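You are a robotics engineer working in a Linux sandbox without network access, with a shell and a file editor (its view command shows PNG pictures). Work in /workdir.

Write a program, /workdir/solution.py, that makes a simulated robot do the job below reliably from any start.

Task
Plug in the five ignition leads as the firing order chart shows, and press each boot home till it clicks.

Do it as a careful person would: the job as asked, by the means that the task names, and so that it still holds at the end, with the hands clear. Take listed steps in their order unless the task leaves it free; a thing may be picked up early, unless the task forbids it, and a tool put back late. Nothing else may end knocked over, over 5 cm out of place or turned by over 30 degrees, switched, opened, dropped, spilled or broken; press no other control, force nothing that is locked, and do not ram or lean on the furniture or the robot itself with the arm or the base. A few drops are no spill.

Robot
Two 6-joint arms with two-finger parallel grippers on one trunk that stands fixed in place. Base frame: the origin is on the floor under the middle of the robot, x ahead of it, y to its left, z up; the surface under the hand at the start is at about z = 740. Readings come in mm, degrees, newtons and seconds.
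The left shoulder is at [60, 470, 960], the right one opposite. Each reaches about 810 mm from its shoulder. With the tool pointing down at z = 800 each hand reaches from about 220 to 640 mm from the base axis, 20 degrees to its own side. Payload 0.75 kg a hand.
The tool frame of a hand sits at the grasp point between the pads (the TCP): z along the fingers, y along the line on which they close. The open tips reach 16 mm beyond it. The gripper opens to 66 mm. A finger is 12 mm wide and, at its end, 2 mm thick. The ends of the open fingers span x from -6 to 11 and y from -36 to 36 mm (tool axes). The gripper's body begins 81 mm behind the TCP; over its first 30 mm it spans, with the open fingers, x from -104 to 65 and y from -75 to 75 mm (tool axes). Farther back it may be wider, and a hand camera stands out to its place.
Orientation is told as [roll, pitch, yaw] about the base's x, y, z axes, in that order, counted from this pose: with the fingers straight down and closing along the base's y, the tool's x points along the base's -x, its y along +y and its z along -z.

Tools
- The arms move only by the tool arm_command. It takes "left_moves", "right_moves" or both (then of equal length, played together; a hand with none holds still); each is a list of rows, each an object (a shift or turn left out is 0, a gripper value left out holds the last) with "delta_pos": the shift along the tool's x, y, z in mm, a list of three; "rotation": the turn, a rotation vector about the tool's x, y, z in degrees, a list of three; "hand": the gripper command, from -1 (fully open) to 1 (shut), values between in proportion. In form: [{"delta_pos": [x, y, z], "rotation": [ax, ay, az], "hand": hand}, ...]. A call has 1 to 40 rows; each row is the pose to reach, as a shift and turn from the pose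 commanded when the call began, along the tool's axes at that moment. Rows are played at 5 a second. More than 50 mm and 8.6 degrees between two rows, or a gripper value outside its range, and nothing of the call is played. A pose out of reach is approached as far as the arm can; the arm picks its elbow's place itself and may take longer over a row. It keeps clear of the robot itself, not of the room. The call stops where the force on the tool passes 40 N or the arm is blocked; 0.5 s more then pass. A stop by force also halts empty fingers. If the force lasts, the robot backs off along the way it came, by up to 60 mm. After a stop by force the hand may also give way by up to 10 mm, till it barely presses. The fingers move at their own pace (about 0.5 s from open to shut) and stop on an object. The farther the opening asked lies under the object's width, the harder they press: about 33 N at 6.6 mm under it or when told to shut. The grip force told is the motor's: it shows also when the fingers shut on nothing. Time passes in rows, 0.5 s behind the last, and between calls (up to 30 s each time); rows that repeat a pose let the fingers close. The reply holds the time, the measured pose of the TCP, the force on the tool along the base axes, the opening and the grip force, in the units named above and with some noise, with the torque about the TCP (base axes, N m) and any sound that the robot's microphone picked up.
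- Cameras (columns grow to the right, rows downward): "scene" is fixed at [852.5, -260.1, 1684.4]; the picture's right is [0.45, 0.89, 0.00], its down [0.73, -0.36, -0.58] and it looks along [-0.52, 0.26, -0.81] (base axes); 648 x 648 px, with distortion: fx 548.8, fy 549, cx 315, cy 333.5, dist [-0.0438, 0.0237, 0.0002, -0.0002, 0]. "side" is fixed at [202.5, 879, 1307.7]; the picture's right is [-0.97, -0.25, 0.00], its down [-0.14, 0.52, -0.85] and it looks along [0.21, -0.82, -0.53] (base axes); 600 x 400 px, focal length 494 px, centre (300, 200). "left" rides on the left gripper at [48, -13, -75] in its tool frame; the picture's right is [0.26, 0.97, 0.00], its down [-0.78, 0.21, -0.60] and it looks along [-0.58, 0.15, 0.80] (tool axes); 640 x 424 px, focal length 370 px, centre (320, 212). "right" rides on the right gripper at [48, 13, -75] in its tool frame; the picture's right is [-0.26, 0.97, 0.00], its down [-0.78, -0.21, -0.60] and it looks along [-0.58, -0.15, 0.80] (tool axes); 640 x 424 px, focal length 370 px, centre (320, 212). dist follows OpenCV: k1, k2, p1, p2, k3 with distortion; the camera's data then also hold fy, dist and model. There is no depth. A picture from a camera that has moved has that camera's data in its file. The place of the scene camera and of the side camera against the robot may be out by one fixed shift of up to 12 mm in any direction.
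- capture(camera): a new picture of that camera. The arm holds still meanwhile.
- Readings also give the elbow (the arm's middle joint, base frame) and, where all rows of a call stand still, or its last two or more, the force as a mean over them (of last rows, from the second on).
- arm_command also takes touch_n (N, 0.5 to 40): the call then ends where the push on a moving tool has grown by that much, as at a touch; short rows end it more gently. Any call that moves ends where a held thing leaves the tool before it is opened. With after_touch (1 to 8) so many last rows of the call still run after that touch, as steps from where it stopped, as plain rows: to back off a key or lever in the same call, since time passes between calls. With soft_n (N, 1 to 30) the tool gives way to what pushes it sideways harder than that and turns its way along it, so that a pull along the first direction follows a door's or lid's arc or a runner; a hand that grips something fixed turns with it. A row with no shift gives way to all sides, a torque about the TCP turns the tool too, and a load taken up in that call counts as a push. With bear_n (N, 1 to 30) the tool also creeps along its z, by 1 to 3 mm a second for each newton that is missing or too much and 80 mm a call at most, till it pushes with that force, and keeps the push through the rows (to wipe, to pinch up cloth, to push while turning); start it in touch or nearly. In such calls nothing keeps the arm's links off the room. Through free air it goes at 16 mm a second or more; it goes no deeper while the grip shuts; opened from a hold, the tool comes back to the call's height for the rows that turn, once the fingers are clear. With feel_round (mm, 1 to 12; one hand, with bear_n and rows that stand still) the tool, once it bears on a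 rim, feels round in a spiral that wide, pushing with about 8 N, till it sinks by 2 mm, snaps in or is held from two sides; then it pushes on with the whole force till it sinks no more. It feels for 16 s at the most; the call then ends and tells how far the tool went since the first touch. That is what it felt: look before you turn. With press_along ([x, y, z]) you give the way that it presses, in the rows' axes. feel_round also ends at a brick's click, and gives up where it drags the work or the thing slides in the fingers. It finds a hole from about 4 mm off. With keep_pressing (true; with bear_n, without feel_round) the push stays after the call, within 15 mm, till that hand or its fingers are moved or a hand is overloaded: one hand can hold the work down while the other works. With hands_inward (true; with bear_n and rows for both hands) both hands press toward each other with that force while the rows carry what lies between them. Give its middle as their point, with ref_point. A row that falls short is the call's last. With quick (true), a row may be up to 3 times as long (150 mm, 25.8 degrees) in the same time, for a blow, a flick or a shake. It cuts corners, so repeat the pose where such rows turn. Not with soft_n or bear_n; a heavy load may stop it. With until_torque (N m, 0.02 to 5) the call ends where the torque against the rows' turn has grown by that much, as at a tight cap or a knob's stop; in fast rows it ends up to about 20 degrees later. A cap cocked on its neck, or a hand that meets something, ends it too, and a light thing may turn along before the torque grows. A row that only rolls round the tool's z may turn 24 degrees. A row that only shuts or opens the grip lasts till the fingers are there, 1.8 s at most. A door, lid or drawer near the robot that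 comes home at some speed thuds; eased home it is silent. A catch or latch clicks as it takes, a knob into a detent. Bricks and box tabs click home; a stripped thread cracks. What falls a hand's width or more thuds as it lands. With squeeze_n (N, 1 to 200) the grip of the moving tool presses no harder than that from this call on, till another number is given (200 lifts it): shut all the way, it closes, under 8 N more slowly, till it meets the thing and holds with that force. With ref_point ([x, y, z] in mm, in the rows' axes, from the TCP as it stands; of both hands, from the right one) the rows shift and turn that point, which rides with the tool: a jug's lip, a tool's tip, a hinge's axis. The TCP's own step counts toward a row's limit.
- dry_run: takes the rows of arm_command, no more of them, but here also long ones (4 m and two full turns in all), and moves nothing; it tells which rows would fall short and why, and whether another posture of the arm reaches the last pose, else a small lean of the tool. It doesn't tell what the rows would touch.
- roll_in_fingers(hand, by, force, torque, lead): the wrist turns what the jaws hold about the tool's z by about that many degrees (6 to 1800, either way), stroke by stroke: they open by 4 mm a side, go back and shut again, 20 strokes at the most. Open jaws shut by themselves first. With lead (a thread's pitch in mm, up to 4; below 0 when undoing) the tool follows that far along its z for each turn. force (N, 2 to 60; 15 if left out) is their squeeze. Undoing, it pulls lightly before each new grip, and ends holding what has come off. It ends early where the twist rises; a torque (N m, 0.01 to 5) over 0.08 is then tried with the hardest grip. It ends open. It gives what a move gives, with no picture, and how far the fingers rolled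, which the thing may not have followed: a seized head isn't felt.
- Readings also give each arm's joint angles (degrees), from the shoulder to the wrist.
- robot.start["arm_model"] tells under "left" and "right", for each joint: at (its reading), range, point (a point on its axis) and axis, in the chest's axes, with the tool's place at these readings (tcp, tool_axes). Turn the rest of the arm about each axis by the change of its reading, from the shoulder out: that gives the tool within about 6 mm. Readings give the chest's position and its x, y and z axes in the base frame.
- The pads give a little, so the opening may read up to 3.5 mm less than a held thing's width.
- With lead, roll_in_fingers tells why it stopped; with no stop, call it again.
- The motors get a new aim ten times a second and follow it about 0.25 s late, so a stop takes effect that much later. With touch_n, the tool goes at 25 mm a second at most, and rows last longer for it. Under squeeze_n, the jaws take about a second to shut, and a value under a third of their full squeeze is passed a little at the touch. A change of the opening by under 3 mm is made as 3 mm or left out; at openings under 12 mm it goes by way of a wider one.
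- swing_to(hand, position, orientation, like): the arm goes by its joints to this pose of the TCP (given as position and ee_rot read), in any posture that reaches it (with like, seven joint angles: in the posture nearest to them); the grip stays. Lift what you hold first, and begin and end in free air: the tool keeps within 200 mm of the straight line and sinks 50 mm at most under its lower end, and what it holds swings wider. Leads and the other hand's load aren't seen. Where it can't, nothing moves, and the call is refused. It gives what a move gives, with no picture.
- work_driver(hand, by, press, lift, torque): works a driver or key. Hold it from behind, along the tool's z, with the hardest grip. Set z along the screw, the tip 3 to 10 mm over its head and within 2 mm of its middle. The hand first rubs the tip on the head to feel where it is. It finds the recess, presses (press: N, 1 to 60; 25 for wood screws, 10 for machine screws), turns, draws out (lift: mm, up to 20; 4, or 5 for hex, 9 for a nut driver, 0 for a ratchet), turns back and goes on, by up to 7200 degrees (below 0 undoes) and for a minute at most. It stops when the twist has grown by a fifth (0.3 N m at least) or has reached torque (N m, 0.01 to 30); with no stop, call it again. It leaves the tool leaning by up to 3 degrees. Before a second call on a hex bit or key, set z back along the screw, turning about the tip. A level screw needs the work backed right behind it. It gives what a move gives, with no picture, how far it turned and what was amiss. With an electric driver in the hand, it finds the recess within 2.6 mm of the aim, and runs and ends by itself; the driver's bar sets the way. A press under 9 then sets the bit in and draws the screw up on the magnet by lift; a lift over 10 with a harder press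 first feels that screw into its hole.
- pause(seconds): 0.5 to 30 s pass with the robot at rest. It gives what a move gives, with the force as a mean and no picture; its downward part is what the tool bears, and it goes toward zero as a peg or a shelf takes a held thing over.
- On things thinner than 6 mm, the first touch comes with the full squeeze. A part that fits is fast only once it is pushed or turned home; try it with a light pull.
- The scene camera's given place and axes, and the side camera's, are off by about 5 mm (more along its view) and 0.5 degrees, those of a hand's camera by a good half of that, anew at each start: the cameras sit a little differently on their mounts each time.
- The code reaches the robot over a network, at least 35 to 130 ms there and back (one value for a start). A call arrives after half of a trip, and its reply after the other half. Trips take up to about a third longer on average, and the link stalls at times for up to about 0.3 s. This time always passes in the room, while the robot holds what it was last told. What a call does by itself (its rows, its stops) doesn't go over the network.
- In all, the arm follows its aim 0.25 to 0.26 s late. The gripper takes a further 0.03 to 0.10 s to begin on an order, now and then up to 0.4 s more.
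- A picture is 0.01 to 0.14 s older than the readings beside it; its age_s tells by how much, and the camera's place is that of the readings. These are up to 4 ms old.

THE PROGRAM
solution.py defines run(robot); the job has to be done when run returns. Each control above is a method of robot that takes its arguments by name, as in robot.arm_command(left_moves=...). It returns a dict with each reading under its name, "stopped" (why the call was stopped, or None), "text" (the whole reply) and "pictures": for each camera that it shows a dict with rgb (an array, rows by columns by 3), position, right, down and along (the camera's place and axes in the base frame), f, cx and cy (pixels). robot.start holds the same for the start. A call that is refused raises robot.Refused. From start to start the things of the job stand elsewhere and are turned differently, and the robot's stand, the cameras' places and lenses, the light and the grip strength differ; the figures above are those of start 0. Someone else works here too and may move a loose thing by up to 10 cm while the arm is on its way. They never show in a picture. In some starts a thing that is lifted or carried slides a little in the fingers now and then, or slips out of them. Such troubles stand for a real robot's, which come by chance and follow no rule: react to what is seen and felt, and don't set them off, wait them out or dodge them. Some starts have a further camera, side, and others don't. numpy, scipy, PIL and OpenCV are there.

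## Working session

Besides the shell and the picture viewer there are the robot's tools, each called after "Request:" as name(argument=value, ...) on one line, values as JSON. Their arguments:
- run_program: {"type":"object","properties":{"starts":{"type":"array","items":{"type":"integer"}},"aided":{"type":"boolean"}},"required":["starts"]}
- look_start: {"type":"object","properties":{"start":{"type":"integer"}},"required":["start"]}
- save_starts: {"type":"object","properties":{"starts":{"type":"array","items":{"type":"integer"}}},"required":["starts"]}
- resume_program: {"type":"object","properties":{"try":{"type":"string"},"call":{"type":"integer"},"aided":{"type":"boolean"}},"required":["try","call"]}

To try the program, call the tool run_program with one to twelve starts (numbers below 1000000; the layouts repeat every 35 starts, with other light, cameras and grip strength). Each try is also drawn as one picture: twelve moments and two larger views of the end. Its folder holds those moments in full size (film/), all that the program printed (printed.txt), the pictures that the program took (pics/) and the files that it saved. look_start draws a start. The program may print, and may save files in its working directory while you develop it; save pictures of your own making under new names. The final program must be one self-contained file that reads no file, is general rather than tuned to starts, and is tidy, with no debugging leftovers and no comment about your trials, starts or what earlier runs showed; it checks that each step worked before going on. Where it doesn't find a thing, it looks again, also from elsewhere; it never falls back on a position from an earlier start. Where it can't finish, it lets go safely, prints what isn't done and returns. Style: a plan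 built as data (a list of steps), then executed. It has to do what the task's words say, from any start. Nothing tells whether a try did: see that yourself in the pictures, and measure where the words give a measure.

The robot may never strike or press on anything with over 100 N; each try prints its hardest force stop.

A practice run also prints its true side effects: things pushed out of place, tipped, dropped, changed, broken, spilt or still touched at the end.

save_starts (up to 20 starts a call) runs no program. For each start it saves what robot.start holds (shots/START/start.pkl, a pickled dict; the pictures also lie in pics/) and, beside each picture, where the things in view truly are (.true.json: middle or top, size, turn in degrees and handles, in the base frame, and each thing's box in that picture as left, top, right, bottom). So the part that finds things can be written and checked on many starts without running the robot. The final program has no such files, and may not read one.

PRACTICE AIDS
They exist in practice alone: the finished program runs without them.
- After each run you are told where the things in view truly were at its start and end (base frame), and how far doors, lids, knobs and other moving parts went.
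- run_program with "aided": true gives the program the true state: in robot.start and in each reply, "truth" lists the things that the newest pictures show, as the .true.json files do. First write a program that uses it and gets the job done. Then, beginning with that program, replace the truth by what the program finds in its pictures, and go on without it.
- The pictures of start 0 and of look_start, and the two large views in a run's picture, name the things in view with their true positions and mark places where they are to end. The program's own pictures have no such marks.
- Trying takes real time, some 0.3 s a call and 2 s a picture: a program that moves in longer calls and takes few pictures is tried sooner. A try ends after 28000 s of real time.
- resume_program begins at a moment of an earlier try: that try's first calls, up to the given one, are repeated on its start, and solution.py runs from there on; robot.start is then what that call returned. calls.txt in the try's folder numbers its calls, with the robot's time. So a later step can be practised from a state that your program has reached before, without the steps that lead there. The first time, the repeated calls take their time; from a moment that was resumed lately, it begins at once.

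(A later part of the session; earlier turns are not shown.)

View /workdir/runs/062_start95/film.png

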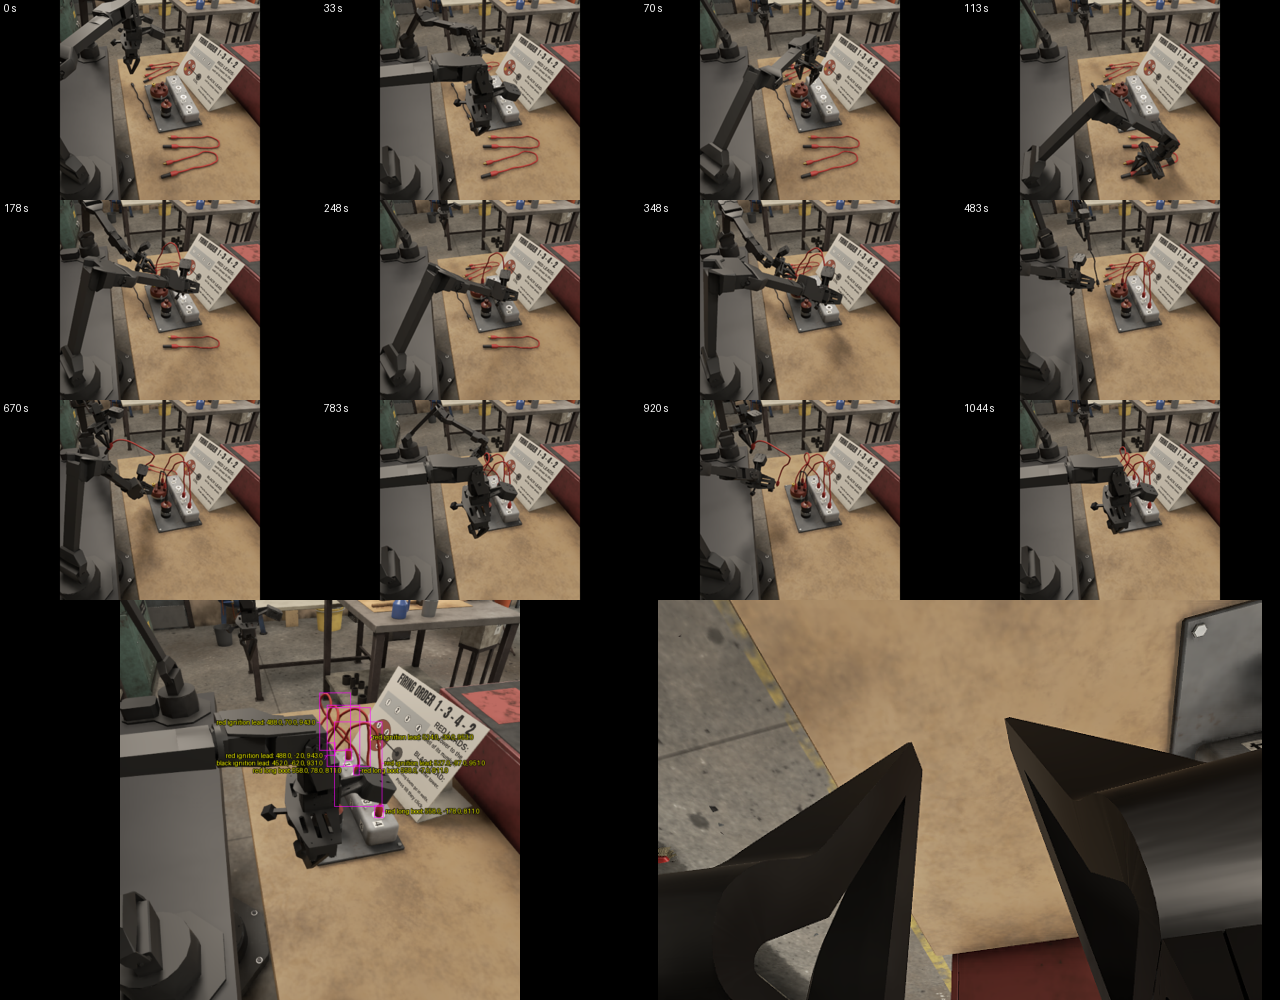

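```bash
cd /workdir && sed -n 1,420p solution.py
```

```text
"""Plug in five ignition leads as the firing order chart shows.

All places are in the engine's frame (mm, degrees): the origin is on the table
under the distributor's centre tower, the axes are those of the robot's base.
"""
from collections import Counter, namedtuple
from functools import cached_property, lru_cache
from itertools import permutations, product

import cv2
import numpy as np
from scipy import ndimage
from scipy.spatial import cKDTree
from scipy.spatial.transform import Rotation

# ------------------------------------------------------------------ geometry

X, Y, Z = np.eye(3)
DOWN = np.diag([-1.0, 1.0, -1.0])
TABLE_Z = 740.0


class Trouble(Exception):
    """A step did not work."""


def norm(v):
    return np.linalg.norm(v, axis=-1)


def unit(v):
    v = np.asarray(v, float)
    return v / np.maximum(norm(v), 1e-9)[..., None]


def ramp(x, low, high):
    return np.clip((x - low) / (high - low), 0, 1)


def turn(vector):
    return Rotation.from_rotvec(vector, degrees=True).as_matrix()


def turn_of(matrix):
    return Rotation.from_matrix(matrix).as_rotvec(degrees=True)


def pose(axes, place):
    result = np.eye(4)
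    result[:3, :3], result[:3, 3] = axes, place
    return result


def inverse(T):
    return pose(T[:3, :3].T, -T[:3, :3].T @ T[:3, 3])


def apply(T, points):
    return np.asarray(points, float) @ T[:3, :3].T + T[:3, 3]


def shifted(T, shift):
    return pose(T[:3, :3], T[:3, 3] + shift)


def nudge(x):
    """The pose given by a rotation vector and a shift."""
    return pose(turn(x[:3]), x[3:])


def gap(A, B):
    """The rotation vector and shift that lead from pose A to B, in A's axes."""
    step = inverse(A) @ B
    return np.r_[turn_of(step[:3, :3]), step[:3, 3]]


def squared_up(axes):
    u, _, v = np.linalg.svd(axes)
    return u @ v


def leaning(heading, lean):
    """Tool axes with the fingers leaning from straight down toward a heading."""
    return turn(Z * heading) @ turn(-Y * lean) @ DOWN


def heading_of(v):
    return np.degrees(np.arctan2(v[1], v[0]))


def facing(tool):
    """The heading of a hand."""
    return heading_of(np.cross(tool[:3, 1], Z))


def wrapped(angles):
    return (angles + 180) % 360 - 180


def angle_between(a, b):
    return np.degrees(np.arccos(np.clip(unit(a) @ unit(b), -1, 1)))


def blend(A, B, share):
    """The pose this share of the straight way from A to B."""
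    return A @ nudge(share * gap(A, B))


def sweep(stations, step, angle):
    """The steps along straight ways from station to station; each of them holds one pose for every arm."""
    for starts, goals in zip(stations, stations[1:]):
        gaps = np.array([gap(A, B) for A, B in zip(starts, goals)])
        count = int(np.ceil(max(norm(gaps[:, :3]).max() / angle, norm(gaps[:, 3:]).max() / step, 1)))
        for k in range(1, count + 1):
            yield [A @ nudge(x * k / count) for A, x in zip(starts, gaps)]


def slopes(function, x, step=0.01):
    """A function's value and Jacobian."""
    value = function(x)
    return value, np.array([(function(x + step * e) - value) / step for e in np.eye(len(x))]).T


# -------------------------------------------------------------------- shapes

def circle(centre, axis, radius, spacing=2.5):
    """Points and tangents of a circle."""
    u = unit(np.cross(axis, [0.3, 0.5, 0.8]))
    v = np.cross(axis, u)
    t = np.linspace(0, 2 * np.pi, int(np.clip(6.3 * radius / spacing, 12, 60)), endpoint=False)[:, None]
    return centre + radius * (np.cos(t) * u + np.sin(t) * v), np.cos(t) * v - np.sin(t) * u


def segment(a, b, count):
    t = (np.arange(count)[:, None] + 0.5) / count
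    return a + t * (b - a), np.tile(unit(b - a), (count, 1))


def joined(parts):
    return tuple(np.concatenate(column) for column in zip(*parts))


def rectangle(centre, u, v, count):
    corners = np.array(centre) + [u + v, v - u, -u - v, u - v]
    return joined(segment(corners[k - 1], corners[k], count) for k in range(4))


class Cone(namedtuple("Cone", "origin axis r0 h0 r1 h1")):
    """A cut cone or cylinder, with radius r0 at height h0 along its axis and r1 at h1."""

    def flanks(self, eye, count):
        """Points and tangents of the two outline edges that are seen from eye."""
        height = (eye - self.origin) @ self.axis
        out = eye - self.origin - height * self.axis
        u = unit(out)
        v = np.cross(self.axis, u)
        cos = np.clip((self.r0 + self.taper * (height - self.h0)) / max(norm(out), 1e-6), -1, 1)
        ends = [[self.origin + h * self.axis + r * (cos * u + side * np.sqrt(1 - cos ** 2) * v)
                 for r, h in ((self.r0, self.h0), (self.r1, self.h1))] for side in (1, -1)]
        return joined([segment(*ends[0], count), segment(*ends[1][::-1], count)])

    @property
    def taper(self):
        return (self.r1 - self.r0) / (self.h1 - self.h0)

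    def hides(self, points, ways):
        """Which of the rays that start at points run through this cone."""
        p = points - self.origin
        h, dh = p @ self.axis, ways @ self.axis
        dh = np.where(np.abs(dh) < 1e-6, 1e-6, dh)
        ta, tb = (self.h0 + 0.1 - h) / dh, (self.h1 - 0.1 - h) / dh
        first, last = np.maximum(np.minimum(ta, tb), 0.5), np.maximum(ta, tb)
        r, dr = self.r0 - 0.25 + self.taper * (h - self.h0), self.taper * dh
        a = 1 - dh ** 2 - dr ** 2
        b = (p * ways).sum(1) - h * dh - r * dr
        c = (p * p).sum(1) - h ** 2 - r ** 2
        nearest = np.clip(-b / np.where(np.abs(a) < 1e-9, 1e-9, a), first, last)
        return (first < last) & (np.min([(a * t + 2 * b) * t + c for t in (first, last, nearest)], axis=0) < 0)

    def distance(self, points):
        p = points - self.origin
        h = p @ self.axis
        inside = np.clip(h, self.h0, self.h1)
        out = norm(p - h[:, None] * self.axis) - self.r0 - self.taper * (inside - self.h0)
        return np.hypot(np.maximum(out, 0), h - inside)


class Box(namedtuple("Box", "low high")):
    def hides(self, points, ways):
        ways = np.where(np.abs(ways) < 1e-6, 1e-6, ways)
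        ta, tb = (np.add(self.low, 0.2) - points) / ways, (np.subtract(self.high, 0.2) - points) / ways
        return np.maximum(np.minimum(ta, tb).max(1), 0.5) < np.maximum(ta, tb).min(1)

    def distance(self, points):
        return norm(points - np.clip(points, self.low, self.high))


def turned(origin, axis, *profile):
    """The cones of a turned part, from its (radius, height) pairs."""
    return [Cone(np.array(origin, float), axis, *a, *b) for a, b in zip(profile, profile[1:]) if b[1] > a[1]]


def hidden(points, eye, solids):
    ways = unit(eye - points)
    return np.any([solid.hides(points, ways) for solid in solids], axis=0)


# ---------------------------------------------------------------- the engine

WELLS = {n: np.array([109.6, 67.4 - 85 * (n - 1), 75]) for n in (1, 2, 3, 4)}
FIRING_ORDER = (1, 3, 4, 2)
# As on the chart, the towers follow the firing order clockwise from the yellow one.
TOWERS = {n: turn(-90 * k * Z) @ [-26.15, 26.15, 95.2] for k, n in enumerate(FIRING_ORDER)}
SOCKETS = {**{f"well {n}": place for n, place in WELLS.items()},
           **{f"tower {n}": place for n, place in TOWERS.items()},
           "centre tower": np.array([0, 0, 95.2]), "coil": np.array([0, -150.1, 115.2])}
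PLATE, HEAD = Box((-63.9, -255.6, -5), (164.9, 134.4, 7.3)), Box((67.5, -235, 0), (151.5, 115, 75))


class Engine:
    """The engine's solids and the edges that show in pictures."""

    def __init__(self):
        coil = SOCKETS["coil"] * [1, 1, 0]
        self.outlined = (turned((0, 0, 0), Z, (49.9, 34.2), (49.9, 48.3), (51.9, 48.3), (49.2, 75))
                         + turned(coil, Z, (26.9, 7), (26.9, 84.1), (10.4, 96.4))
                         + turned((-0.6, 0, 32.9), Y, (18.5, 69.6), (18.5, 82.5))
                         + turned((139.1, 0, 62.4), Y, (12.6, -222), (12.6, 102))
                         + turned((0, 102.3, 62.4), X, (12.6, 80), (12.6, 139))
                         + turned((0, -222.3, 62.4), X, (12.6, 80), (12.6, 139)))
        self.solids = (turned((0, 0, 0), Z, (25, 7), (25, 34.2))
                       + turned((79.9, 0, 62.4), Y, (12.6, -222), (12.6, 102))
                       + [Box((80, -222, 0), (139, 102, 75)), Box((67.5, -231, 0), (151.5, 111, 63)), PLATE])
        edges = [circle(Z * h, Z, r) for r, h in ((49.2, 75), (51.9, 48.3), (49.9, 34.2))]
        edges += [circle(coil + Z * h, Z, 26.9, 5) for h in (28.3, 48.2, 84.1)]
        edges += [circle(np.array([-0.6, y, 32.9]), Y, 18.5, 6) for y in (69.6, 82.5)]
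        edges.append(rectangle((50.5, -60.6, 7.3), 114.4 * X, 195 * Y, 30))
        mouths = []
        for name, top in SOCKETS.items():
            if name.startswith("well"):
                mouths.append(circle(top, Z, 6.4))
                edges += [circle(top, Z, 16.3, 5), rectangle(top + [-11.8, -31, 0], 12.3 * X, 10.2 * Y, 4),
                          rectangle((67.3, top[1], 47.8), 11.1 * Z, 11.2 * Y, 4)]
            else:
                r, foot = 10 if name == "tower 1" else 9.5, top[2] - (18.8 if name == "coil" else 20.2)
                mouths.append(circle(top, Z, 3.7))
                edges += [circle(top * [1, 1, 0] + Z * h, Z, r, 4) for h in (foot, top[2] - 2.3)]
                side, chamfer = turned(top * [1, 1, 0], Z, (r, foot), (r, top[2] - 2.3), (r - 2.3, top[2]))
                self.outlined.append(side)
                self.solids.append(chamfer)
        self.solids += self.outlined
        self.mouths, self.edges = joined(mouths), joined(edges)

    def outline(self, eye):
        """Points and tangents of the edges seen from eye, and which of them are dark inside."""
        flanks = [cone.flanks(eye, int(np.clip((cone.h1 - cone.h0) / 4.5, 3, 24))) for cone in self.outlined]
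        points, tangents = joined([self.mouths, self.edges] + flanks)
        seen = ~hidden(points, eye, self.solids)
        return points[seen], tangents[seen], (np.arange(len(points)) < len(self.mouths[0]))[seen]

    @cached_property
    def distances(self):
        grid = np.moveaxis(np.mgrid[-120:220:4, -320:200:4, 0:184:4], 0, -1)
        return np.min([solid.distance(grid.reshape(-1, 3).astype(np.float32)) for solid in self.solids + [HEAD]],
                      axis=0).reshape(grid.shape[:3])

    def distance(self, points):
        return ndimage.map_coordinates(self.distances, (points - [-120, -320, 0]).T / 4, order=1, mode="nearest")


ENGINE = Engine()

# The chart's frame sits in the middle of its board's lower edge, with z up the board and x into it.
CHART_HALF, CHART_HEIGHT = 210, 300
CHART_EDGES = joined([rectangle(CHART_HEIGHT / 2 * Z, CHART_HALF * Y, CHART_HEIGHT / 2 * Z, 16),
                      circle(np.array([0, 112, 96]), X, 52, 12), circle(np.array([0, -3, 96]), X, 21.5, 9)])


def chart_pose(x, y, yaw):
    return pose(turn(Z * yaw) @ turn(30 * Y), [x, y, 6.3])


# ----------------------------------------------------------------- the boots

class Boot(namedtuple("Boot", "radius body pin_radius pin colour pin_colour")):
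    """A kind of boot. Its frame sits where the body meets the pin, with z toward the tip."""

    TAPER, NECK, CABLE = 10, 4.25, 3.1

    @property
    def tip(self):
        return Z * self.pin

    @property
    def tail(self):
        return -Z * (self.body + self.TAPER)

    @property
    def cones(self):
        chamfer = self.pin_radius / 3
        return turned((0, 0, 0), Z, (self.NECK, self.tail[2]), (self.radius, -self.body), (self.radius, 0),
                      (self.pin_radius, 0), (self.pin_radius, self.pin - chamfer),
                      (self.pin_radius - chamfer, self.pin))

    def outline(self, eye):
        """Points and tangents of the edges seen from eye, all in the boot's frame."""
        cones, chamfer, rims = self.cones, self.cones[-1], []
        for r, h in ((self.NECK, self.tail[2]), (self.radius, 0), (chamfer.r0, chamfer.h0), (chamfer.r1, self.pin)):
            points, tangents = circle(Z * h, Z, r, 1.2)
            near, slant = (points - Z * h) @ eye > 0, unit(eye - Z * h)[2]
            # A rim seen edge-on counts once, and the chamfer shows only against the background.
            keep = near == (eye[2] < self.pin) if h == chamfer.h0 else near | (abs(slant) > 0.2)
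            rims.append((points[keep], tangents[keep]))
        points, tangents = joined([cone.flanks(eye, int(cone.h1 - cone.h0)) for cone in cones] + rims)
        cable = Cone(self.tail, Z, self.CABLE, -20, self.CABLE, 0)
        seen = ~hidden(points, eye, cones + [cable])
        return points[seen], tangents[seen]


LONG = Boot(9.25, 22, 6.75, 40, "red", "black")
SHORT = Boot(8.25, 20, 3.6, 14, "red", "brass")
BLACK = Boot(8.25, 20, 3.6, 14, "black", "brass")


def boot_pose(place, way, up=Z):
    """The frame of a boot that points this way, with its y upward."""
    across = unit(np.cross(up, way) + 1e-6 * unit(np.cross(X + 0.1 * Y, way)))
    return pose(np.c_[across, np.cross(unit(way), across), unit(way)], place)


def standing(place, heading=0):
    """The frame of a boot that points down, as taken by a hand with this heading."""
    return pose(turn(Z * heading) @ np.c_[-Y, -X, -Z], place)


def seated_solids(boot, socket):
    """A plugged boot and the stiff start of its cable."""
    return turned(SOCKETS[socket], Z, (boot.radius, 0), (boot.radius, boot.body), (boot.NECK, boot.body + boot.TAPER),
                  (2, boot.body + 25))


def cable_between(a, b, length):
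    """Points along a stiff cable that leaves two boots, each given by its kind and its frame."""
    tails = np.array([apply(frame, boot.tail) for boot, frame in (a, b)])
    t = np.linspace(0, 1, 30)[:, None]
    curves = [(1 - t) ** 2 * ((1 + 2 * t) * tails[0] - 3 * t * reach * a[1][:3, 2])
              + t ** 2 * ((3 - 2 * t) * tails[1] - 3 * (1 - t) * reach * b[1][:3, 2]) for reach in range(20, 300, 20)]
    return min(curves, key=lambda curve: abs(norm(np.diff(curve, axis=0)).sum() - length))


# ------------------------------------------------------------------ pictures

def given_pose(picture):
    return pose(squared_up(np.c_[picture["right"], picture["down"], picture["along"]]), picture["position"])


class View:
    """A picture, with its camera's pose in the engine's frame."""

    def __init__(self, picture, camera, tan=None):
        self.pose, self.tan = camera, tan
        self.rgb = np.ascontiguousarray(picture["rgb"])
        self.focal = np.array([picture["f"], picture.get("fy", picture["f"])])
        self.centre = np.array([picture["cx"], picture["cy"]]) - 0.5
        self.distortion = np.array(picture.get("dist", np.zeros(5)), float)
        self.covered = np.zeros(self.rgb.shape[:2], np.uint8)
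        soft = cv2.GaussianBlur(self.rgb.astype(np.float32), (0, 0), 0.7)
        # brightness, redness, yellowness
        self.tones = np.dstack([soft.sum(2) + 60, 4 * (soft[..., 0] - soft[..., 1]), 4 * (soft[..., 1] - soft[..., 2])])

    @property
    def eye(self):
        return self.pose[:3, 3]

    @cached_property
    def hues(self):
        """Red over green, green over blue and brightness, as logarithms."""
        logs = np.log(cv2.GaussianBlur(self.rgb.astype(np.float32), (0, 0), 0.6) + 8)
        return np.dstack([logs[..., 0] - logs[..., 1], logs[..., 1] - logs[..., 2], logs.mean(2)])

    def table_hues(self):
        """The hues at places where the bare table should show."""
        points = np.mgrid[-140:141:10, -400:301:10, 0:1].reshape(3, -1).T.astype(float)
        points = points[(PLATE.distance(points) > 12) & ~hidden(points, self.eye, ENGINE.solids)]
        pixels = self.project(points)
        return self.sample(pixels, self.hues)[self.shows(pixels)]

    @cached_property
    def colours(self):
        """How red, black and brass each pixel is, judged against the table's tan."""
        red, yellow, light = np.moveaxis(self.hues - self.tan, -1, 0)
        redness = ramp(red, 0.22, 0.45)
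        black = np.maximum(ramp(-light, 0.1, 0.35) * ramp(-yellow - red, 0.05, 0.17), ramp(-light, 0.9, 1.3))
        brass = ramp(yellow, 0.08, 0.25)
        return {"red": redness, "brass": brass * (1 - redness), "black": black * (1 - redness) * (1 - brass)}

    def project(self, points, camera=None):
        local = apply(inverse(self.pose if camera is None else camera), points)
        flat = local[..., :2] / np.maximum(local[..., 2:], 1.0)
        r2 = np.minimum((flat ** 2).sum(-1, keepdims=True), 2.0)
        k1, k2, _, _, k3 = self.distortion
        return flat * (1 + r2 * (k1 + r2 * (k2 + r2 * k3))) * self.focal + self.centre

    def rays(self, pixels):
        bent = flat = (np.asarray(pixels, float) - self.centre) / self.focal
        k1, k2, _, _, k3 = self.distortion
        for _ in range(4):
            r2 = (flat ** 2).sum(-1, keepdims=True)
            flat = bent / (1 + r2 * (k1 + r2 * (k2 + r2 * k3)))
        return unit(np.concatenate([flat, np.ones_like(flat[..., :1])], -1) @ self.pose[:3, :3].T)

    def on_level(self, pixels, z):
        """Where the rays of these pixels meet the level z."""
        rays = self.rays(pixels)
        return self.eye + rays * (z - self.eye[2]) / np.minimum(rays[..., 2:], -1e-3)

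    def shows(self, pixels, border=3):
        """Which pixels lie in the picture and are not covered."""
        size = np.array(self.covered.shape[::-1])
        u, v = np.moveaxis(np.clip(np.round(pixels), 0, size - 1).astype(int), -1, 0)
```

Request:
run_program(starts=[102,103,104,105,107,108,109,110,112,113,122,128], aided=false)

```text
start 102: the program ran to its end; ended at 898 s after 476 calls; force stops 0; side effects: none; picture: runs/063_start102/film.png
truly, at the start (base frame, mm): red ignition lead middle [444.0, 455.0, 744.0]; red short boot middle [318.0, 461.0, 748.0], turned 99.0 degrees; red long boot middle [314.0, 407.0, 749.0], turned 99.0 degrees; red ignition lead middle [429.0, 218.0, 748.0]; red short boot middle [321.0, 275.0, 748.0], turned 67.0 degrees; red long boot middle [289.0, 232.0, 749.0], turned 66.0 degrees; red ignition lead middle [407.0, -266.0, 744.0]; red short boot middle [287.0, -226.0, 748.0], turned 83.0 degrees; red long boot middle [269.0, -276.0, 749.0], turned 83.0 degrees; red ignition lead middle [490.0, -368.0, 744.0]; red short boot middle [371.0, -412.0, 748.0], turned 122.0 degrees; red long boot middle [389.0, -463.0, 749.0], turned 122.0 degrees; black ignition lead middle [296.0, -12.0, 744.0]; black short boot middle [274.0, 144.0, 748.0], turned 8.0 degrees; black short boot middle [317.0, -168.0, 748.0], turned -172.0 degrees; firing order chart middle [693.0, -128.0, 873.0], turned -93.0 degrees
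truly, at the end (base frame, mm): red ignition lead middle [442.0, 48.0, 945.0]; red short boot middle [372.0, 34.0, 843.0], turned -177.0 degrees; red long boot middle [508.0, 43.0, 811.0], turned -83.0 degrees; red ignition lead middle [484.0, -39.0, 948.0]; red short boot middle [424.0, 34.0, 843.0], turned 22.0 degrees; red long boot middle [508.0, -128.0, 811.0], turned 86.0 degrees; red ignition lead middle [475.0, 21.0, 952.0]; red short boot middle [424.0, 86.0, 843.0], turned 113.0 degrees; red long boot middle [508.0, -43.0, 811.0], turned 97.0 degrees; red ignition lead middle [442.0, 127.0, 949.0]; red short boot middle [372.0, 86.0, 843.0], turned 38.0 degrees; red long boot middle [508.0, 127.0, 811.0], turned -97.0 degrees; black ignition lead middle [400.0, -11.0, 931.0]; black short boot middle [398.0, 60.0, 843.0], turned -11.0 degrees; black short boot middle [398.0, -90.0, 863.0], turned 60.0 degrees
All five leads are plugged in.

start 103: the program ran to its end; ended at 926 s after 471 calls; force stops 0; side effects: none; picture: runs/063_start103/film.png
truly, at the start (base frame, mm): red ignition lead middle [529.0, 254.0, 744.0]; red short boot middle [442.0, 346.0, 748.0], turned 55.0 degrees; red long boot middle [403.0, 311.0, 749.0], turned 55.0 degrees; red ignition lead middle [371.0, 242.0, 745.0]; red short boot middle [244.0, 231.0, 748.0], turned 109.0 degrees; red long boot middle [250.0, 178.0, 749.0], turned 109.0 degrees; red ignition lead middle [509.0, -357.0, 744.0]; red short boot middle [383.0, -345.0, 748.0], turned 96.0 degrees; red long boot middle [377.0, -398.0, 749.0], turned 96.0 degrees; red ignition lead middle [542.0, -461.0, 744.0]; red short boot middle [416.0, -473.0, 748.0], turned 107.0 degrees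; red long boot middle [421.0, -526.0, 749.0], turned 107.0 degrees; black ignition lead middle [246.0, -174.0, 744.0]; black short boot middle [272.0, -20.0, 748.0], turned -9.0 degrees; black short boot middle [221.0, -329.0, 748.0], turned 171.0 degrees; firing order chart middle [714.0, -128.0, 873.0], turned -87.0 degrees
truly, at the end (base frame, mm): red ignition lead middle [439.0, -46.0, 942.0]; red short boot middle [372.0, -66.0, 843.0], turned -151.0 degrees; red long boot middle [508.0, -57.0, 811.0], turned -64.0 degrees; red ignition lead middle [485.0, -146.0, 949.0]; red short boot middle [424.0, -66.0, 843.0], turned 8.0 degrees; red long boot middle [508.0, -228.0, 811.0], turned 102.0 degrees; red ignition lead middle [479.0, -79.0, 953.0]; red short boot middle [424.0, -14.0, 843.0], turned 4.0 degrees; red long boot middle [508.0, -142.0, 812.0], turned 82.0 degrees; red ignition lead middle [446.0, 20.0, 951.0]; red short boot middle [372.0, -14.0, 843.0], turned 16.0 degrees; red long boot middle [508.0, 27.0, 811.0], turned -109.0 degrees; black ignition lead middle [403.0, -112.0, 932.0]; black short boot middle [398.0, -40.0, 843.0], turned -70.0 degrees; black short boot middle [398.0, -190.0, 863.0], turned 77.0 degrees
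All five leads are plugged in.

start 104: the program ran to its end; ended at 905 s after 486 calls; force stops 0; side effects: none; picture: runs/063_start104/film.png
truly, at the start (base frame, mm): red ignition lead middle [501.0, 515.0, 744.0]; red short boot middle [385.0, 465.0, 748.0], turned 125.0 degrees; red long boot middle [405.0, 415.0, 749.0], turned 125.0 degrees; red ignition lead middle [388.0, 217.0, 749.0]; red short boot middle [292.0, 286.0, 748.0], turned 54.0 degrees; red long boot middle [251.0, 251.0, 749.0], turned 53.0 degrees; red ignition lead middle [424.0, -245.0, 744.0]; red short boot middle [298.0, -241.0, 748.0], turned 99.0 degrees; red long boot middle [295.0, -294.0, 749.0], turned 99.0 degrees; red ignition lead middle [405.0, -353.0, 744.0]; red short boot middle [289.0, -403.0, 748.0], turned 125.0 degrees; red long boot middle [309.0, -453.0, 749.0], turned 125.0 degrees; black ignition lead middle [283.0, -2.0, 744.0]; black short boot middle [305.0, 153.0, 748.0], turned -8.0 degrees; black short boot middle [261.0, -158.0, 748.0], turned 172.0 degrees; firing order chart middle [703.0, 68.0, 873.0], turned -86.0 degrees
truly, at the end (base frame, mm): red ignition lead middle [442.0, 93.0, 946.0]; red short boot middle [372.0, 86.0, 843.0], turned -126.0 degrees; red long boot middle [508.0, 128.0, 811.0], turned -53.0 degrees; red ignition lead middle [444.0, 48.0, 944.0]; red short boot middle [372.0, 34.0, 843.0], turned -126.0 degrees; red long boot middle [508.0, 43.0, 811.0], turned -83.0 degrees; red ignition lead middle [469.0, -49.0, 949.0]; red short boot middle [424.0, 34.0, 843.0], turned 111.0 degrees; red long boot middle [508.0, -128.0, 811.0], turned 82.0 degrees; red ignition lead middle [478.0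, 23.0, 953.0]; red short boot middle [424.0, 86.0, 843.0], turned 42.0 degrees; red long boot middle [508.0, -43.0, 811.0], turned 97.0 degrees; black ignition lead middle [399.0, -12.0, 931.0]; black short boot middle [398.0, 60.0, 843.0], turned -75.0 degrees; black short boot middle [398.0, -90.0, 863.0], turned 84.0 degrees
All five leads are plugged in.

start 105: the program ran to its end; ended at 845 s after 455 calls; force stops 0; side effects: none; picture: runs/063_start105/film.png
truly, at the start (base frame, mm): red ignition lead middle [517.0, 479.0, 744.0]; red short boot middle [402.0, 426.0, 748.0], turned 126.0 degrees; red long boot middle [423.0, 377.0, 749.0], turned 126.0 degrees; red ignition lead middle [437.0, 321.0, 744.0]; red short boot middle [319.0, 277.0, 748.0], turned 122.0 degrees; red long boot middle [337.0, 226.0, 749.0], turned 122.0 degrees; red ignition lead middle [495.0, -293.0, 744.0]; red short boot middle [395.0, -216.0, 748.0], turned 65.0 degrees; red long boot middle [362.0, -258.0, 749.0], turned 65.0 degrees; red ignition lead middle [371.0, -294.0, 746.0]; red short boot middle [243.0, -269.0, 748.0], turned 113.0 degrees; red long boot middle [253.0, -321.0, 749.0], turned 113.0 degrees; black ignition lead middle [228.0, 72.0, 744.0]; black short boot middle [225.0, 229.0, 748.0], turned 1.0 degrees; black short boot middle [231.0, -85.0, 748.0], turned -179.0 degrees
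truly, at the end (base frame, mm): red ignition lead middle [438.0, 119.0, 942.0]; red short boot middle [372.0, 86.0, 843.0], turned -141.0 degrees; red long boot middle [508.0, 127.0, 811.0], turned -53.0 degrees; red ignition lead middle [443.0, 55.0, 944.0]; red short boot middle [372.0, 34.0, 843.0], turned 173.0 degrees; red long boot middle [508.0, 43.0, 811.0], turned -75.0 degrees; red ignition lead middle [477.0, -46.0, 951.0]; red short boot middle [424.0, 34.0, 843.0], turned 38.0 degrees; red long boot middle [508.0, -128.0, 811.0], turned 82.0 degrees; red ignition lead middle [517.0, 26.0, 929.0]; red short boot middle [424.0, 86.0, 843.0], turned 66.0 degrees; red long boot middle [508.0, -43.0, 812.0], turned 97.0 degrees; black ignition lead middle [398.0, -9.0, 931.0]; black short boot middle [398.0, 60.0, 843.0], turned -6.0 degrees; black short boot middle [398.0, -90.0, 863.0], turned 88.0 degrees
All five leads are plugged in.

start 107: the program ran to its end; ended at 1058 s after 588 calls; force stops 0; side effects: none; picture: runs/063_start107/film.png
truly, at the start (base frame, mm): red ignition lead middle [531.0, 412.0, 744.0]; red short boot middle [404.0, 417.0, 748.0], turned 99.0 degrees; red long boot middle [401.0, 364.0, 749.0], turned 99.0 degrees; red ignition lead middle [504.0, 182.0, 748.0]; red short boot middle [404.0, 256.0, 748.0], turned 62.0 degrees; red long boot middle [369.0, 216.0, 749.0], turned 62.0 degrees; red ignition lead middle [568.0, -313.0, 744.0]; red short boot middle [443.0, -307.0, 748.0], turned 103.0 degrees; red long boot middle [443.0, -360.0, 749.0], turned 102.0 degrees; red ignition lead middle [476.0, -422.0, 744.0]; red short boot middle [356.0, -383.0, 748.0], turned 84.0 degrees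; red long boot middle [338.0, -433.0, 749.0], turned 83.0 degrees; black ignition lead middle [296.0, -149.0, 744.0]; black short boot middle [304.0, 8.0, 748.0], turned -3.0 degrees; black short boot middle [287.0, -306.0, 748.0], turned 177.0 degrees
truly, at the end (base frame, mm): red ignition lead middle [485.0, 70.0, 944.0]; red short boot middle [422.0, 36.0, 843.0], turned -165.0 degrees; red long boot middle [558.0, 78.0, 812.0], turned -52.0 degrees; red ignition lead middle [538.0, -91.0, 947.0]; red short boot middle [474.0, -16.0, 843.0], turned 8.0 degrees; red long boot middle [558.0, -177.0, 811.0], turned 131.0 degrees; red ignition lead middle [494.0, 18.0, 946.0]; red short boot middle [422.0, -16.0, 843.0], turned 53.0 degrees; red long boot middle [558.0, -7.0, 811.0], turned -120.0 degrees; red ignition lead middle [526.0, -28.0, 953.0]; red short boot middle [474.0, 36.0, 843.0], turned 65.0 degrees; red long boot middle [558.0, -93.0, 811.0], turned 83.0 degrees; black ignition lead middle [452.0, -63.0, 931.0]; black short boot middle [448.0, 10.0, 843.0], turned 0.0 degrees; black short boot middle [448.0, -140.0, 863.0], turned 46.0 degrees
red lead 2: the lead lies against the chart, and the chart cannot be held
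red lead 2: the lead lies against the chart, and the chart cannot be held
All five leads are plugged in.

start 108: the program ran to its end; ended at 913 s after 484 calls; force stops 0; side effects: none; picture: runs/063_start108/film.png
truly, at the start (base frame, mm): red ignition lead middle [493.0, 595.0, 744.0]; red short boot middle [375.0, 550.0, 748.0], turned 122.0 degrees; red long boot middle [392.0, 500.0, 749.0], turned 122.0 degrees; red ignition lead middle [476.0, 429.0, 744.0]; red short boot middle [350.0, 416.0, 748.0], turned 108.0 degrees; red long boot middle [355.0, 362.0, 749.0], turned 107.0 degrees; red ignition lead middle [459.0, -132.0, 744.0]; red short boot middle [336.0, -105.0, 748.0], turned 89.0 degrees; red long boot middle [323.0, -157.0, 749.0], turned 89.0 degrees; red ignition lead middle [431.0, -257.0, 744.0]; red short boot middle [308.0, -289.0, 748.0], turned 116.0 degrees; red long boot middle [321.0, -341.0, 749.0], turned 116.0 degrees; black ignition lead middle [326.0, 111.0, 744.0]; black short boot middle [312.0, 268.0, 748.0], turned 5.0 degrees; black short boot middle [339.0, -45.0, 748.0], turned -175.0 degrees; firing order chart middle [735.0, 24.0, 873.0], turned -96.0 degrees
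truly, at the end (base frame, mm): red ignition lead middle [492.0, 215.0, 942.0]; red short boot middle [422.0, 186.0, 843.0], turned -114.0 degrees; red long boot middle [558.0, 228.0, 811.0], turned -53.0 degrees; red ignition lead middle [489.0, 148.0, 945.0]; red short boot middle [422.0, 134.0, 843.0], turned -128.0 degrees; red long boot middle [558.0, 143.0, 811.0], turned -82.0 degrees; red ignition lead middle [536.0, 62.0, 948.0]; red short boot middle [474.0, 134.0, 843.0], turned 88.0 degrees; red long boot middle [558.0, -28.0, 812.0], turned 82.0 degrees; red ignition lead middle [520.0, 115.0, 953.0]; red short boot middle [474.0, 186.0, 843.0], turned 29.0 degrees; red long boot middle [558.0, 58.0, 811.0], turned 79.0 degrees; black ignition lead middle [454.0, 88.0, 931.0]; black short boot middle [448.0, 160.0, 843.0], turned 0.0 degrees; black short boot middle [448.0, 10.0, 863.0], turned 97.0 degrees
red lead 4: the boot has slid in the right hand
All five leads are plugged in.

start 109: the program ran to its end; ended at 916 s after 483 calls; force stops 0; side effects: none; picture: runs/063_start109/film.png
truly, at the start (base frame, mm): red ignition lead middle [486.0, 435.0, 744.0]; red short boot middle [365.0, 475.0, 748.0], turned 83.0 degrees; red long boot middle [348.0, 424.0, 749.0], turned 83.0 degrees; red ignition lead middle [387.0, 384.0, 746.0]; red short boot middle [259.0, 383.0, 748.0], turned 105.0 degrees; red long boot middle [261.0, 330.0, 749.0], turned 104.0 degrees; red ignition lead middle [508.0, -235.0, 744.0]; red short boot middle [388.0, -196.0, 748.0], turned 83.0 degrees; red long boot middle [370.0, -246.0, 749.0], turned 83.0 degrees; red ignition lead middle [428.0, -317.0, 744.0]; red short boot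 middle [303.0, -338.0, 748.0], turned 111.0 degrees; red long boot middle [311.0, -391.0, 749.0], turned 111.0 degrees; black ignition lead middle [281.0, -74.0, 744.0]; black short boot middle [304.0, 81.0, 748.0], turned -8.0 degrees; black short boot middle [259.0, -230.0, 748.0], turned 171.0 degrees
truly, at the end (base frame, mm): red ignition lead middle [445.0, 160.0, 941.0]; red short boot middle [372.0, 136.0, 843.0], turned -88.0 degrees; red long boot middle [508.0, 178.0, 811.0], turned -52.0 degrees; red ignition lead middle [444.0, 100.0, 943.0]; red short boot middle [372.0, 84.0, 843.0], turned -155.0 degrees; red long boot middle [508.0, 93.0, 811.0], turned -83.0 degrees; red ignition lead middle [469.0, 2.0, 949.0]; red short boot middle [424.0, 84.0, 843.0], turned 107.0 degrees; red long boot middle [508.0, -77.0, 811.0], turned 89.0 degrees; red ignition lead middle [479.0, 73.0, 953.0]; red short boot middle [424.0, 136.0, 843.0], turned 42.0 degrees; red long boot middle [508.0, 7.0, 811.0], turned 97.0 degrees; black ignition lead middle [398.0, 38.0, 931.0]; black short boot middle [398.0, 110.0, 843.0], turned -108.0 degrees; black short boot middle [398.0, -40.0, 863.0], turned 60.0 degrees
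All five leads are plugged in.

start 110: the program ran to its end; ended at 873 s after 458 calls; force stops 0; side effects: none; picture: runs/063_start110/film.png
truly, at the start (base frame, mm): red ignition lead middle [460.0, 531.0, 744.0]; red short boot middle [336.0, 559.0, 748.0], turned 89.0 degrees; red long boot middle [323.0, 508.0, 749.0], turned 88.0 degrees; red ignition lead middle [462.0, 437.0, 744.0]; red short boot middle [339.0, 405.0, 748.0], turned 116.0 degrees; red long boot middle [351.0, 353.0, 749.0], turned 116.0 degrees; red ignition lead middle [458.0, -146.0, 744.0]; red short boot middle [337.0, -108.0, 748.0], turned 84.0 degrees; red long boot middle [320.0, -158.0, 749.0], turned 84.0 degrees; red ignition lead middle [463.0, -299.0, 744.0]; red short boot middle [352.0, -237.0, 748.0], turned 72.0 degrees; red long boot middle [325.0, -283.0, 749.0], turned 72.0 degrees; black ignition lead middle [291.0, 130.0, 744.0]; black short boot middle [275.0, 286.0, 748.0], turned 6.0 degrees; black short boot middle [306.0, -26.0, 748.0], turned -174.0 degrees; firing order chart middle [691.0, 216.0, 873.0], turned -85.0 degrees
truly, at the end (base frame, mm): red ignition lead middle [444.0, 192.0, 945.0]; red short boot middle [372.0, 186.0, 843.0], turned -114.0 degrees; red long boot middle [508.0, 228.0, 811.0], turned -53.0 degrees; red ignition lead middle [442.0, 151.0, 943.0]; red short boot middle [372.0, 134.0, 843.0], turned -103.0 degrees; red long boot middle [508.0, 143.0, 811.0], turned -82.0 degrees; red ignition lead middle [480.0, 125.0, 952.0]; red short boot middle [424.0, 186.0, 843.0], turned 52.0 degrees; red long boot middle [508.0, 58.0, 811.0], turned 97.0 degrees; red ignition lead middle [469.0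, 52.0, 949.0]; red short boot middle [424.0, 134.0, 843.0], turned 107.0 degrees; red long boot middle [508.0, -27.0, 811.0], turned 90.0 degrees; black ignition lead middle [405.0, 89.0, 931.0]; black short boot middle [398.0, 160.0, 843.0], turned 0.0 degrees; black short boot middle [398.0, 10.0, 863.0], turned 142.0 degrees
All five leads are plugged in.

start 112: the program ran to its end; ended at 1040 s after 572 calls; force stops 0; side effects: none; picture: runs/063_start112/film.png
truly, at the start (base frame, mm): red ignition lead middle [550.0, 439.0, 744.0]; red short boot middle [429.0, 400.0, 748.0], turned 119.0 degrees; red long boot middle [444.0, 349.0, 749.0], turned 119.0 degrees; red ignition lead middle [530.0, 174.0, 744.0]; red short boot middle [429.0, 220.0, 748.0], turned 56.0 degrees; red long boot middle [390.0, 184.0, 749.0], turned 56.0 degrees; red ignition lead middle [510.0, -365.0, 744.0]; red short boot middle [408.0, -289.0, 748.0], turned 65.0 degrees; red long boot middle [375.0, -332.0, 749.0], turned 65.0 degrees; red ignition lead middle [546.0, -492.0, 744.0]; red short boot middle [456.0, -402.0, 748.0], turned 57.0 degrees; red long boot middle [418.0, -439.0, 749.0], turned 56.0 degrees; black ignition lead middle [363.0, -73.0, 744.0]; black short boot middle [372.0, 84.0, 748.0], turned -3.0 degrees; black short boot middle [355.0, -230.0, 748.0], turned 177.0 degrees; firing order chart middle [727.0, -42.0, 873.0], turned -93.0 degrees
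truly, at the end (base frame, mm): red ignition lead middle [490.0, 1.0, 942.0]; red short boot middle [422.0, -16.0, 843.0], turned -133.0 degrees; red long boot middle [558.0, -7.0, 811.0], turned -60.0 degrees; red ignition lead middle [488.0, 40.0, 947.0]; red short boot middle [422.0, 36.0, 843.0], turned -151.0 degrees; red long boot middle [558.0, 78.0, 811.0], turned 111.0 degrees; red ignition lead middle [528.0, -28.0, 953.0]; red short boot middle [474.0, 36.0, 843.0], turned 66.0 degrees; red long boot middle [558.0, -92.0, 811.0], turned 82.0 degrees; red ignition lead middle [521.0, -97.0, 950.0]; red short boot middle [474.0, -16.0, 843.0], turned 98.0 degrees; red long boot middle [558.0, -177.0, 811.0], turned 74.0 degrees; black ignition lead middle [454.0, -63.0, 931.0]; black short boot middle [448.0, 10.0, 843.0], turned 0.0 degrees; black short boot middle [448.0, -140.0, 863.0], turned 37.0 degrees
red lead 1: the boot slipped out of the left hand
red lead 1: the boot sat badly in the left hand
All five leads are plugged in.

start 113: the program ran to its end; ended at 1011 s after 528 calls; force stops 0; side effects: none; picture: runs/063_start113/film.png
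truly, at the start (base frame, mm): red ignition lead middle [455.0, 410.0, 746.0]; red short boot middle [367.0, 501.0, 748.0], turned 54.0 degrees; red long boot middle [328.0, 466.0, 749.0], turned 48.0 degrees; red ignition lead middle [444.0, 334.0, 745.0]; red short boot middle [318.0, 338.0, 748.0], turned 100.0 degrees; red long boot middle [315.0, 285.0, 749.0], turned 99.0 degrees; red ignition lead middle [462.0, -158.0, 747.0]; red short boot middle [331.0, -162.0, 748.0], turned 118.0 degrees; red long boot middle [347.0, -213.0, 749.0], turned 120.0 degrees; red ignition lead middle [375.0, -397.0, 744.0]; red short boot middle [275.0, -319.0, 748.0], turned 64.0 degrees; red long boot middle [242.0, -361.0, 749.0], turned 63.0 degrees; black ignition lead middle [223.0, 2.0, 744.0]; black short boot middle [201.0, 157.0, 748.0], turned 8.0 degrees; black short boot middle [245.0, -154.0, 748.0], turned -172.0 degrees; firing order chart middle [664.0, -43.0, 873.0], turned -88.0 degrees
truly, at the end (base frame, mm): red ignition lead middle [401.0, 86.0, 952.0]; red short boot middle [322.0, 84.0, 843.0], turned -130.0 degrees; red long boot middle [458.0, 93.0, 811.0], turned 98.0 degrees; red ignition lead middle [437.0, 5.0, 949.0]; red short boot middle [374.0, 84.0, 843.0], turned 30.0 degrees; red long boot middle [458.0, -78.0, 811.0], turned 54.0 degrees; red ignition lead middle [406.0, 165.0, 947.0]; red short boot middle [322.0, 136.0, 843.0], turned -122.0 degrees; red long boot middle [458.0, 178.0, 811.0], turned 128.0 degrees; red ignition lead middle [429.0, 72.0, 953.0]; red short boot middle [374.0, 136.0, 843.0], turned 55.0 degrees; red long boot middle [458.0, 7.0, 812.0], turned 97.0 degrees; black ignition lead middle [349.0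, 38.0, 932.0]; black short boot middle [348.0, 110.0, 844.0], turned -61.0 degrees; black short boot middle [348.0, -40.0, 863.0], turned 55.0 degrees
red lead 1: the boot sat badly in the right hand
All five leads are plugged in.

start 122: the program ran to its end; ended at 1796 s after 800 calls; force stops 3, the hardest at 49 N; side effects: ignition chart is still touched; picture: runs/063_start122/film.png
truly, at the start (base frame, mm): red ignition lead middle [531.0, 514.0, 744.0]; red short boot middle [405.0, 499.0, 748.0], turned 108.0 degrees; red long boot middle [410.0, 446.0, 749.0], turned 108.0 degrees; red ignition lead middle [498.0, 339.0, 746.0]; red short boot middle [374.0, 363.0, 748.0], turned 91.0 degrees; red long boot middle [363.0, 311.0, 749.0], turned 90.0 degrees; red ignition lead middle [442.0, -242.0, 744.0]; red short boot middle [326.0, -193.0, 748.0], turned 79.0 degrees; red long boot middle [304.0, -242.0, 749.0], turned 78.0 degrees; red ignition lead middle [477.0, -457.0, 744.0]; red short boot middle [382.0, -374.0, 748.0], turned 60.0 degrees; red long boot middle [346.0, -413.0, 749.0], turned 60.0 degrees; black ignition lead middle [268.0, 86.0, 744.0]; black short boot middle [263.0, 243.0, 748.0], turned 2.0 degrees; black short boot middle [274.0, -71.0, 748.0], turned -178.0 degrees
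truly, at the end (base frame, mm): red ignition lead middle [491.0, 12.0, 946.0]; red short boot middle [424.0, 84.0, 843.0], turned 30.0 degrees; red long boot middle [508.0, -78.0, 811.0], turned 131.0 degrees; red ignition lead middle [435.0, 251.0, 939.0]; red short boot middle [457.0, 201.0, 770.0], turned 167.0 degrees; red long boot middle [374.0, 275.0, 930.0], turned -176.0 degrees; red ignition lead middle [480.0, 73.0, 950.0]; red short boot middle [424.0, 136.0, 844.0], turned 110.0 degrees; red long boot middle [508.0, 8.0, 811.0], turned 97.0 degrees; red ignition lead middle [448.0, 100.0, 951.0]; red short boot middle [372.0, 83.0, 843.0], turned 56.0 degrees; red long boot middle [508.0, 93.0, 811.0], turned -94.0 degrees; black ignition lead middle [398.0, 41.0, 931.0]; black short boot middle [398.0, 110.0, 844.0], turned -26.0 degrees; black short boot middle [398.0, -40.0, 863.0], turned 139.0 degrees; firing order chart middle [318.0, 309.0, 844.0], turned 119.0 degrees
red lead 4: the boot slipped out of the right hand
red lead 1: the hanging boot is not to be seen
red lead 1: the hanging boot is not to be seen
red lead 1: the hanging boot is not to be seen
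red lead 1: the left arm was stopped: stopped in row 11 (left hand): the force on the tool passed its limit at 47 N (the readings are from after the stop); the commanded pose is now the measured one
red lead 1: the boot slipped out of the left hand
red lead 1: the hanging boot is not to be seen
red lead 1: the hanging boot is not to be seen
red lead 1: the hanging boot is not to be seen
red lead 1: the left arm was stopped: stopped in row 10 (left hand): the force on the tool passed its limit at 49 N (the readings are from after the stop); the commanded pose is now the measured one
red lead 1: the right arm was stopped: out of reach
red lead 1: the boot has slid in the right hand
red lead 1: the boot sat badly in the right hand
the hands: the left arm was stopped: stopped in row 8 (left hand): the force on the tool passed its limit at 43 N (the readings are from after the stop); the commanded pose is now the measured one
Not plugged in: well 1, tower 1

start 128: the program ran to its end; ended at 896 s after 484 calls; force stops 0; side effects: none; picture: runs/063_start128/film.png
truly, at the start (base frame, mm): red ignition lead middle [476.0, 381.0, 744.0]; red short boot middle [355.0, 344.0, 748.0], turned 119.0 degrees; red long boot middle [369.0, 293.0, 749.0], turned 118.0 degrees; red ignition lead middle [408.0, 282.0, 745.0]; red short boot middle [288.0, 266.0, 748.0], turned 103.0 degrees; red long boot middle [288.0, 213.0, 749.0], turned 102.0 degrees; red ignition lead middle [496.0, -314.0, 747.0]; red short boot middle [378.0, -271.0, 748.0], turned 80.0 degrees; red long boot middle [358.0, -319.0, 749.0], turned 83.0 degrees; red ignition lead middle [389.0, -480.0, 744.0]; red short boot middle [278.0, -419.0, 748.0], turned 73.0 degrees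; red long boot middle [251.0, -466.0, 749.0], turned 72.0 degrees; black ignition lead middle [240.0, -135.0, 744.0]; black short boot middle [239.0, 22.0, 748.0], turned 0.0 degrees; black short boot middle [241.0, -292.0, 748.0], turned -180.0 degrees; firing order chart middle [667.0, -108.0, 873.0], turned -89.0 degrees
truly, at the end (base frame, mm): red ignition lead middle [434.0, 74.0, 943.0]; red short boot middle [372.0, 36.0, 843.0], turned -174.0 degrees; red long boot middle [508.0, 78.0, 811.0], turned -53.0 degrees; red ignition lead middle [433.0, -13.0, 942.0]; red short boot middle [372.0, -16.0, 843.0], turned -167.0 degrees; red long boot middle [508.0, -8.0, 811.0], turned -67.0 degrees; red ignition lead middle [470.0, -93.0, 951.0]; red short boot middle [424.0, -16.0, 843.0], turned 65.0 degrees; red long boot middle [508.0, -177.0, 811.0], turned 79.0 degrees; red ignition lead middle [469.0, -31.0, 953.0]; red short boot middle [424.0, 36.0, 843.0], turned 109.0 degrees; red long boot middle [508.0, -92.0, 812.0], turned 82.0 degrees; black ignition lead middle [401.0, -60.0, 931.0]; black short boot middle [398.0, 10.0, 843.0], turned 15.0 degrees; black short boot middle [398.0, -140.0, 863.0], turned 74.0 degrees
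All five leads are plugged in.
```

View /workdir/runs/063_start122/film.png

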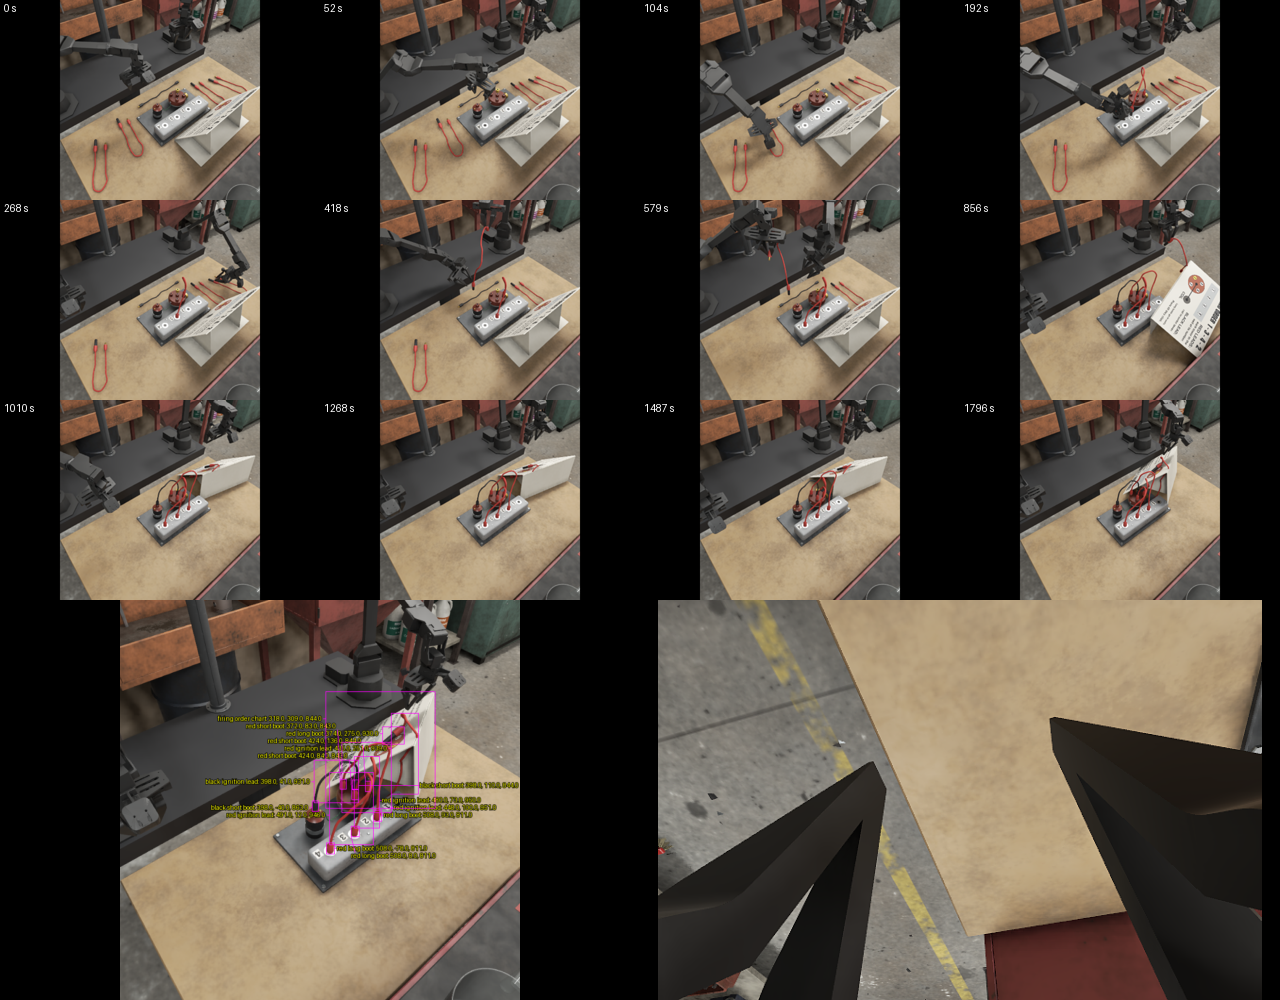

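```bash
cd /workdir && grep -n "^class \|^def \|    def " dev/src/f_job.py dev/src/e_room.py dev/src/d_arm.py | awk -F: '{print $1":"$2":"$3}' | sed 's#dev/src/##' | cut -c1-120
```

```text
grep: dev/src/f_job.py: No such file or directory
grep: dev/src/e_room.py: No such file or directory
grep: dev/src/d_arm.py: No such file or directory
```

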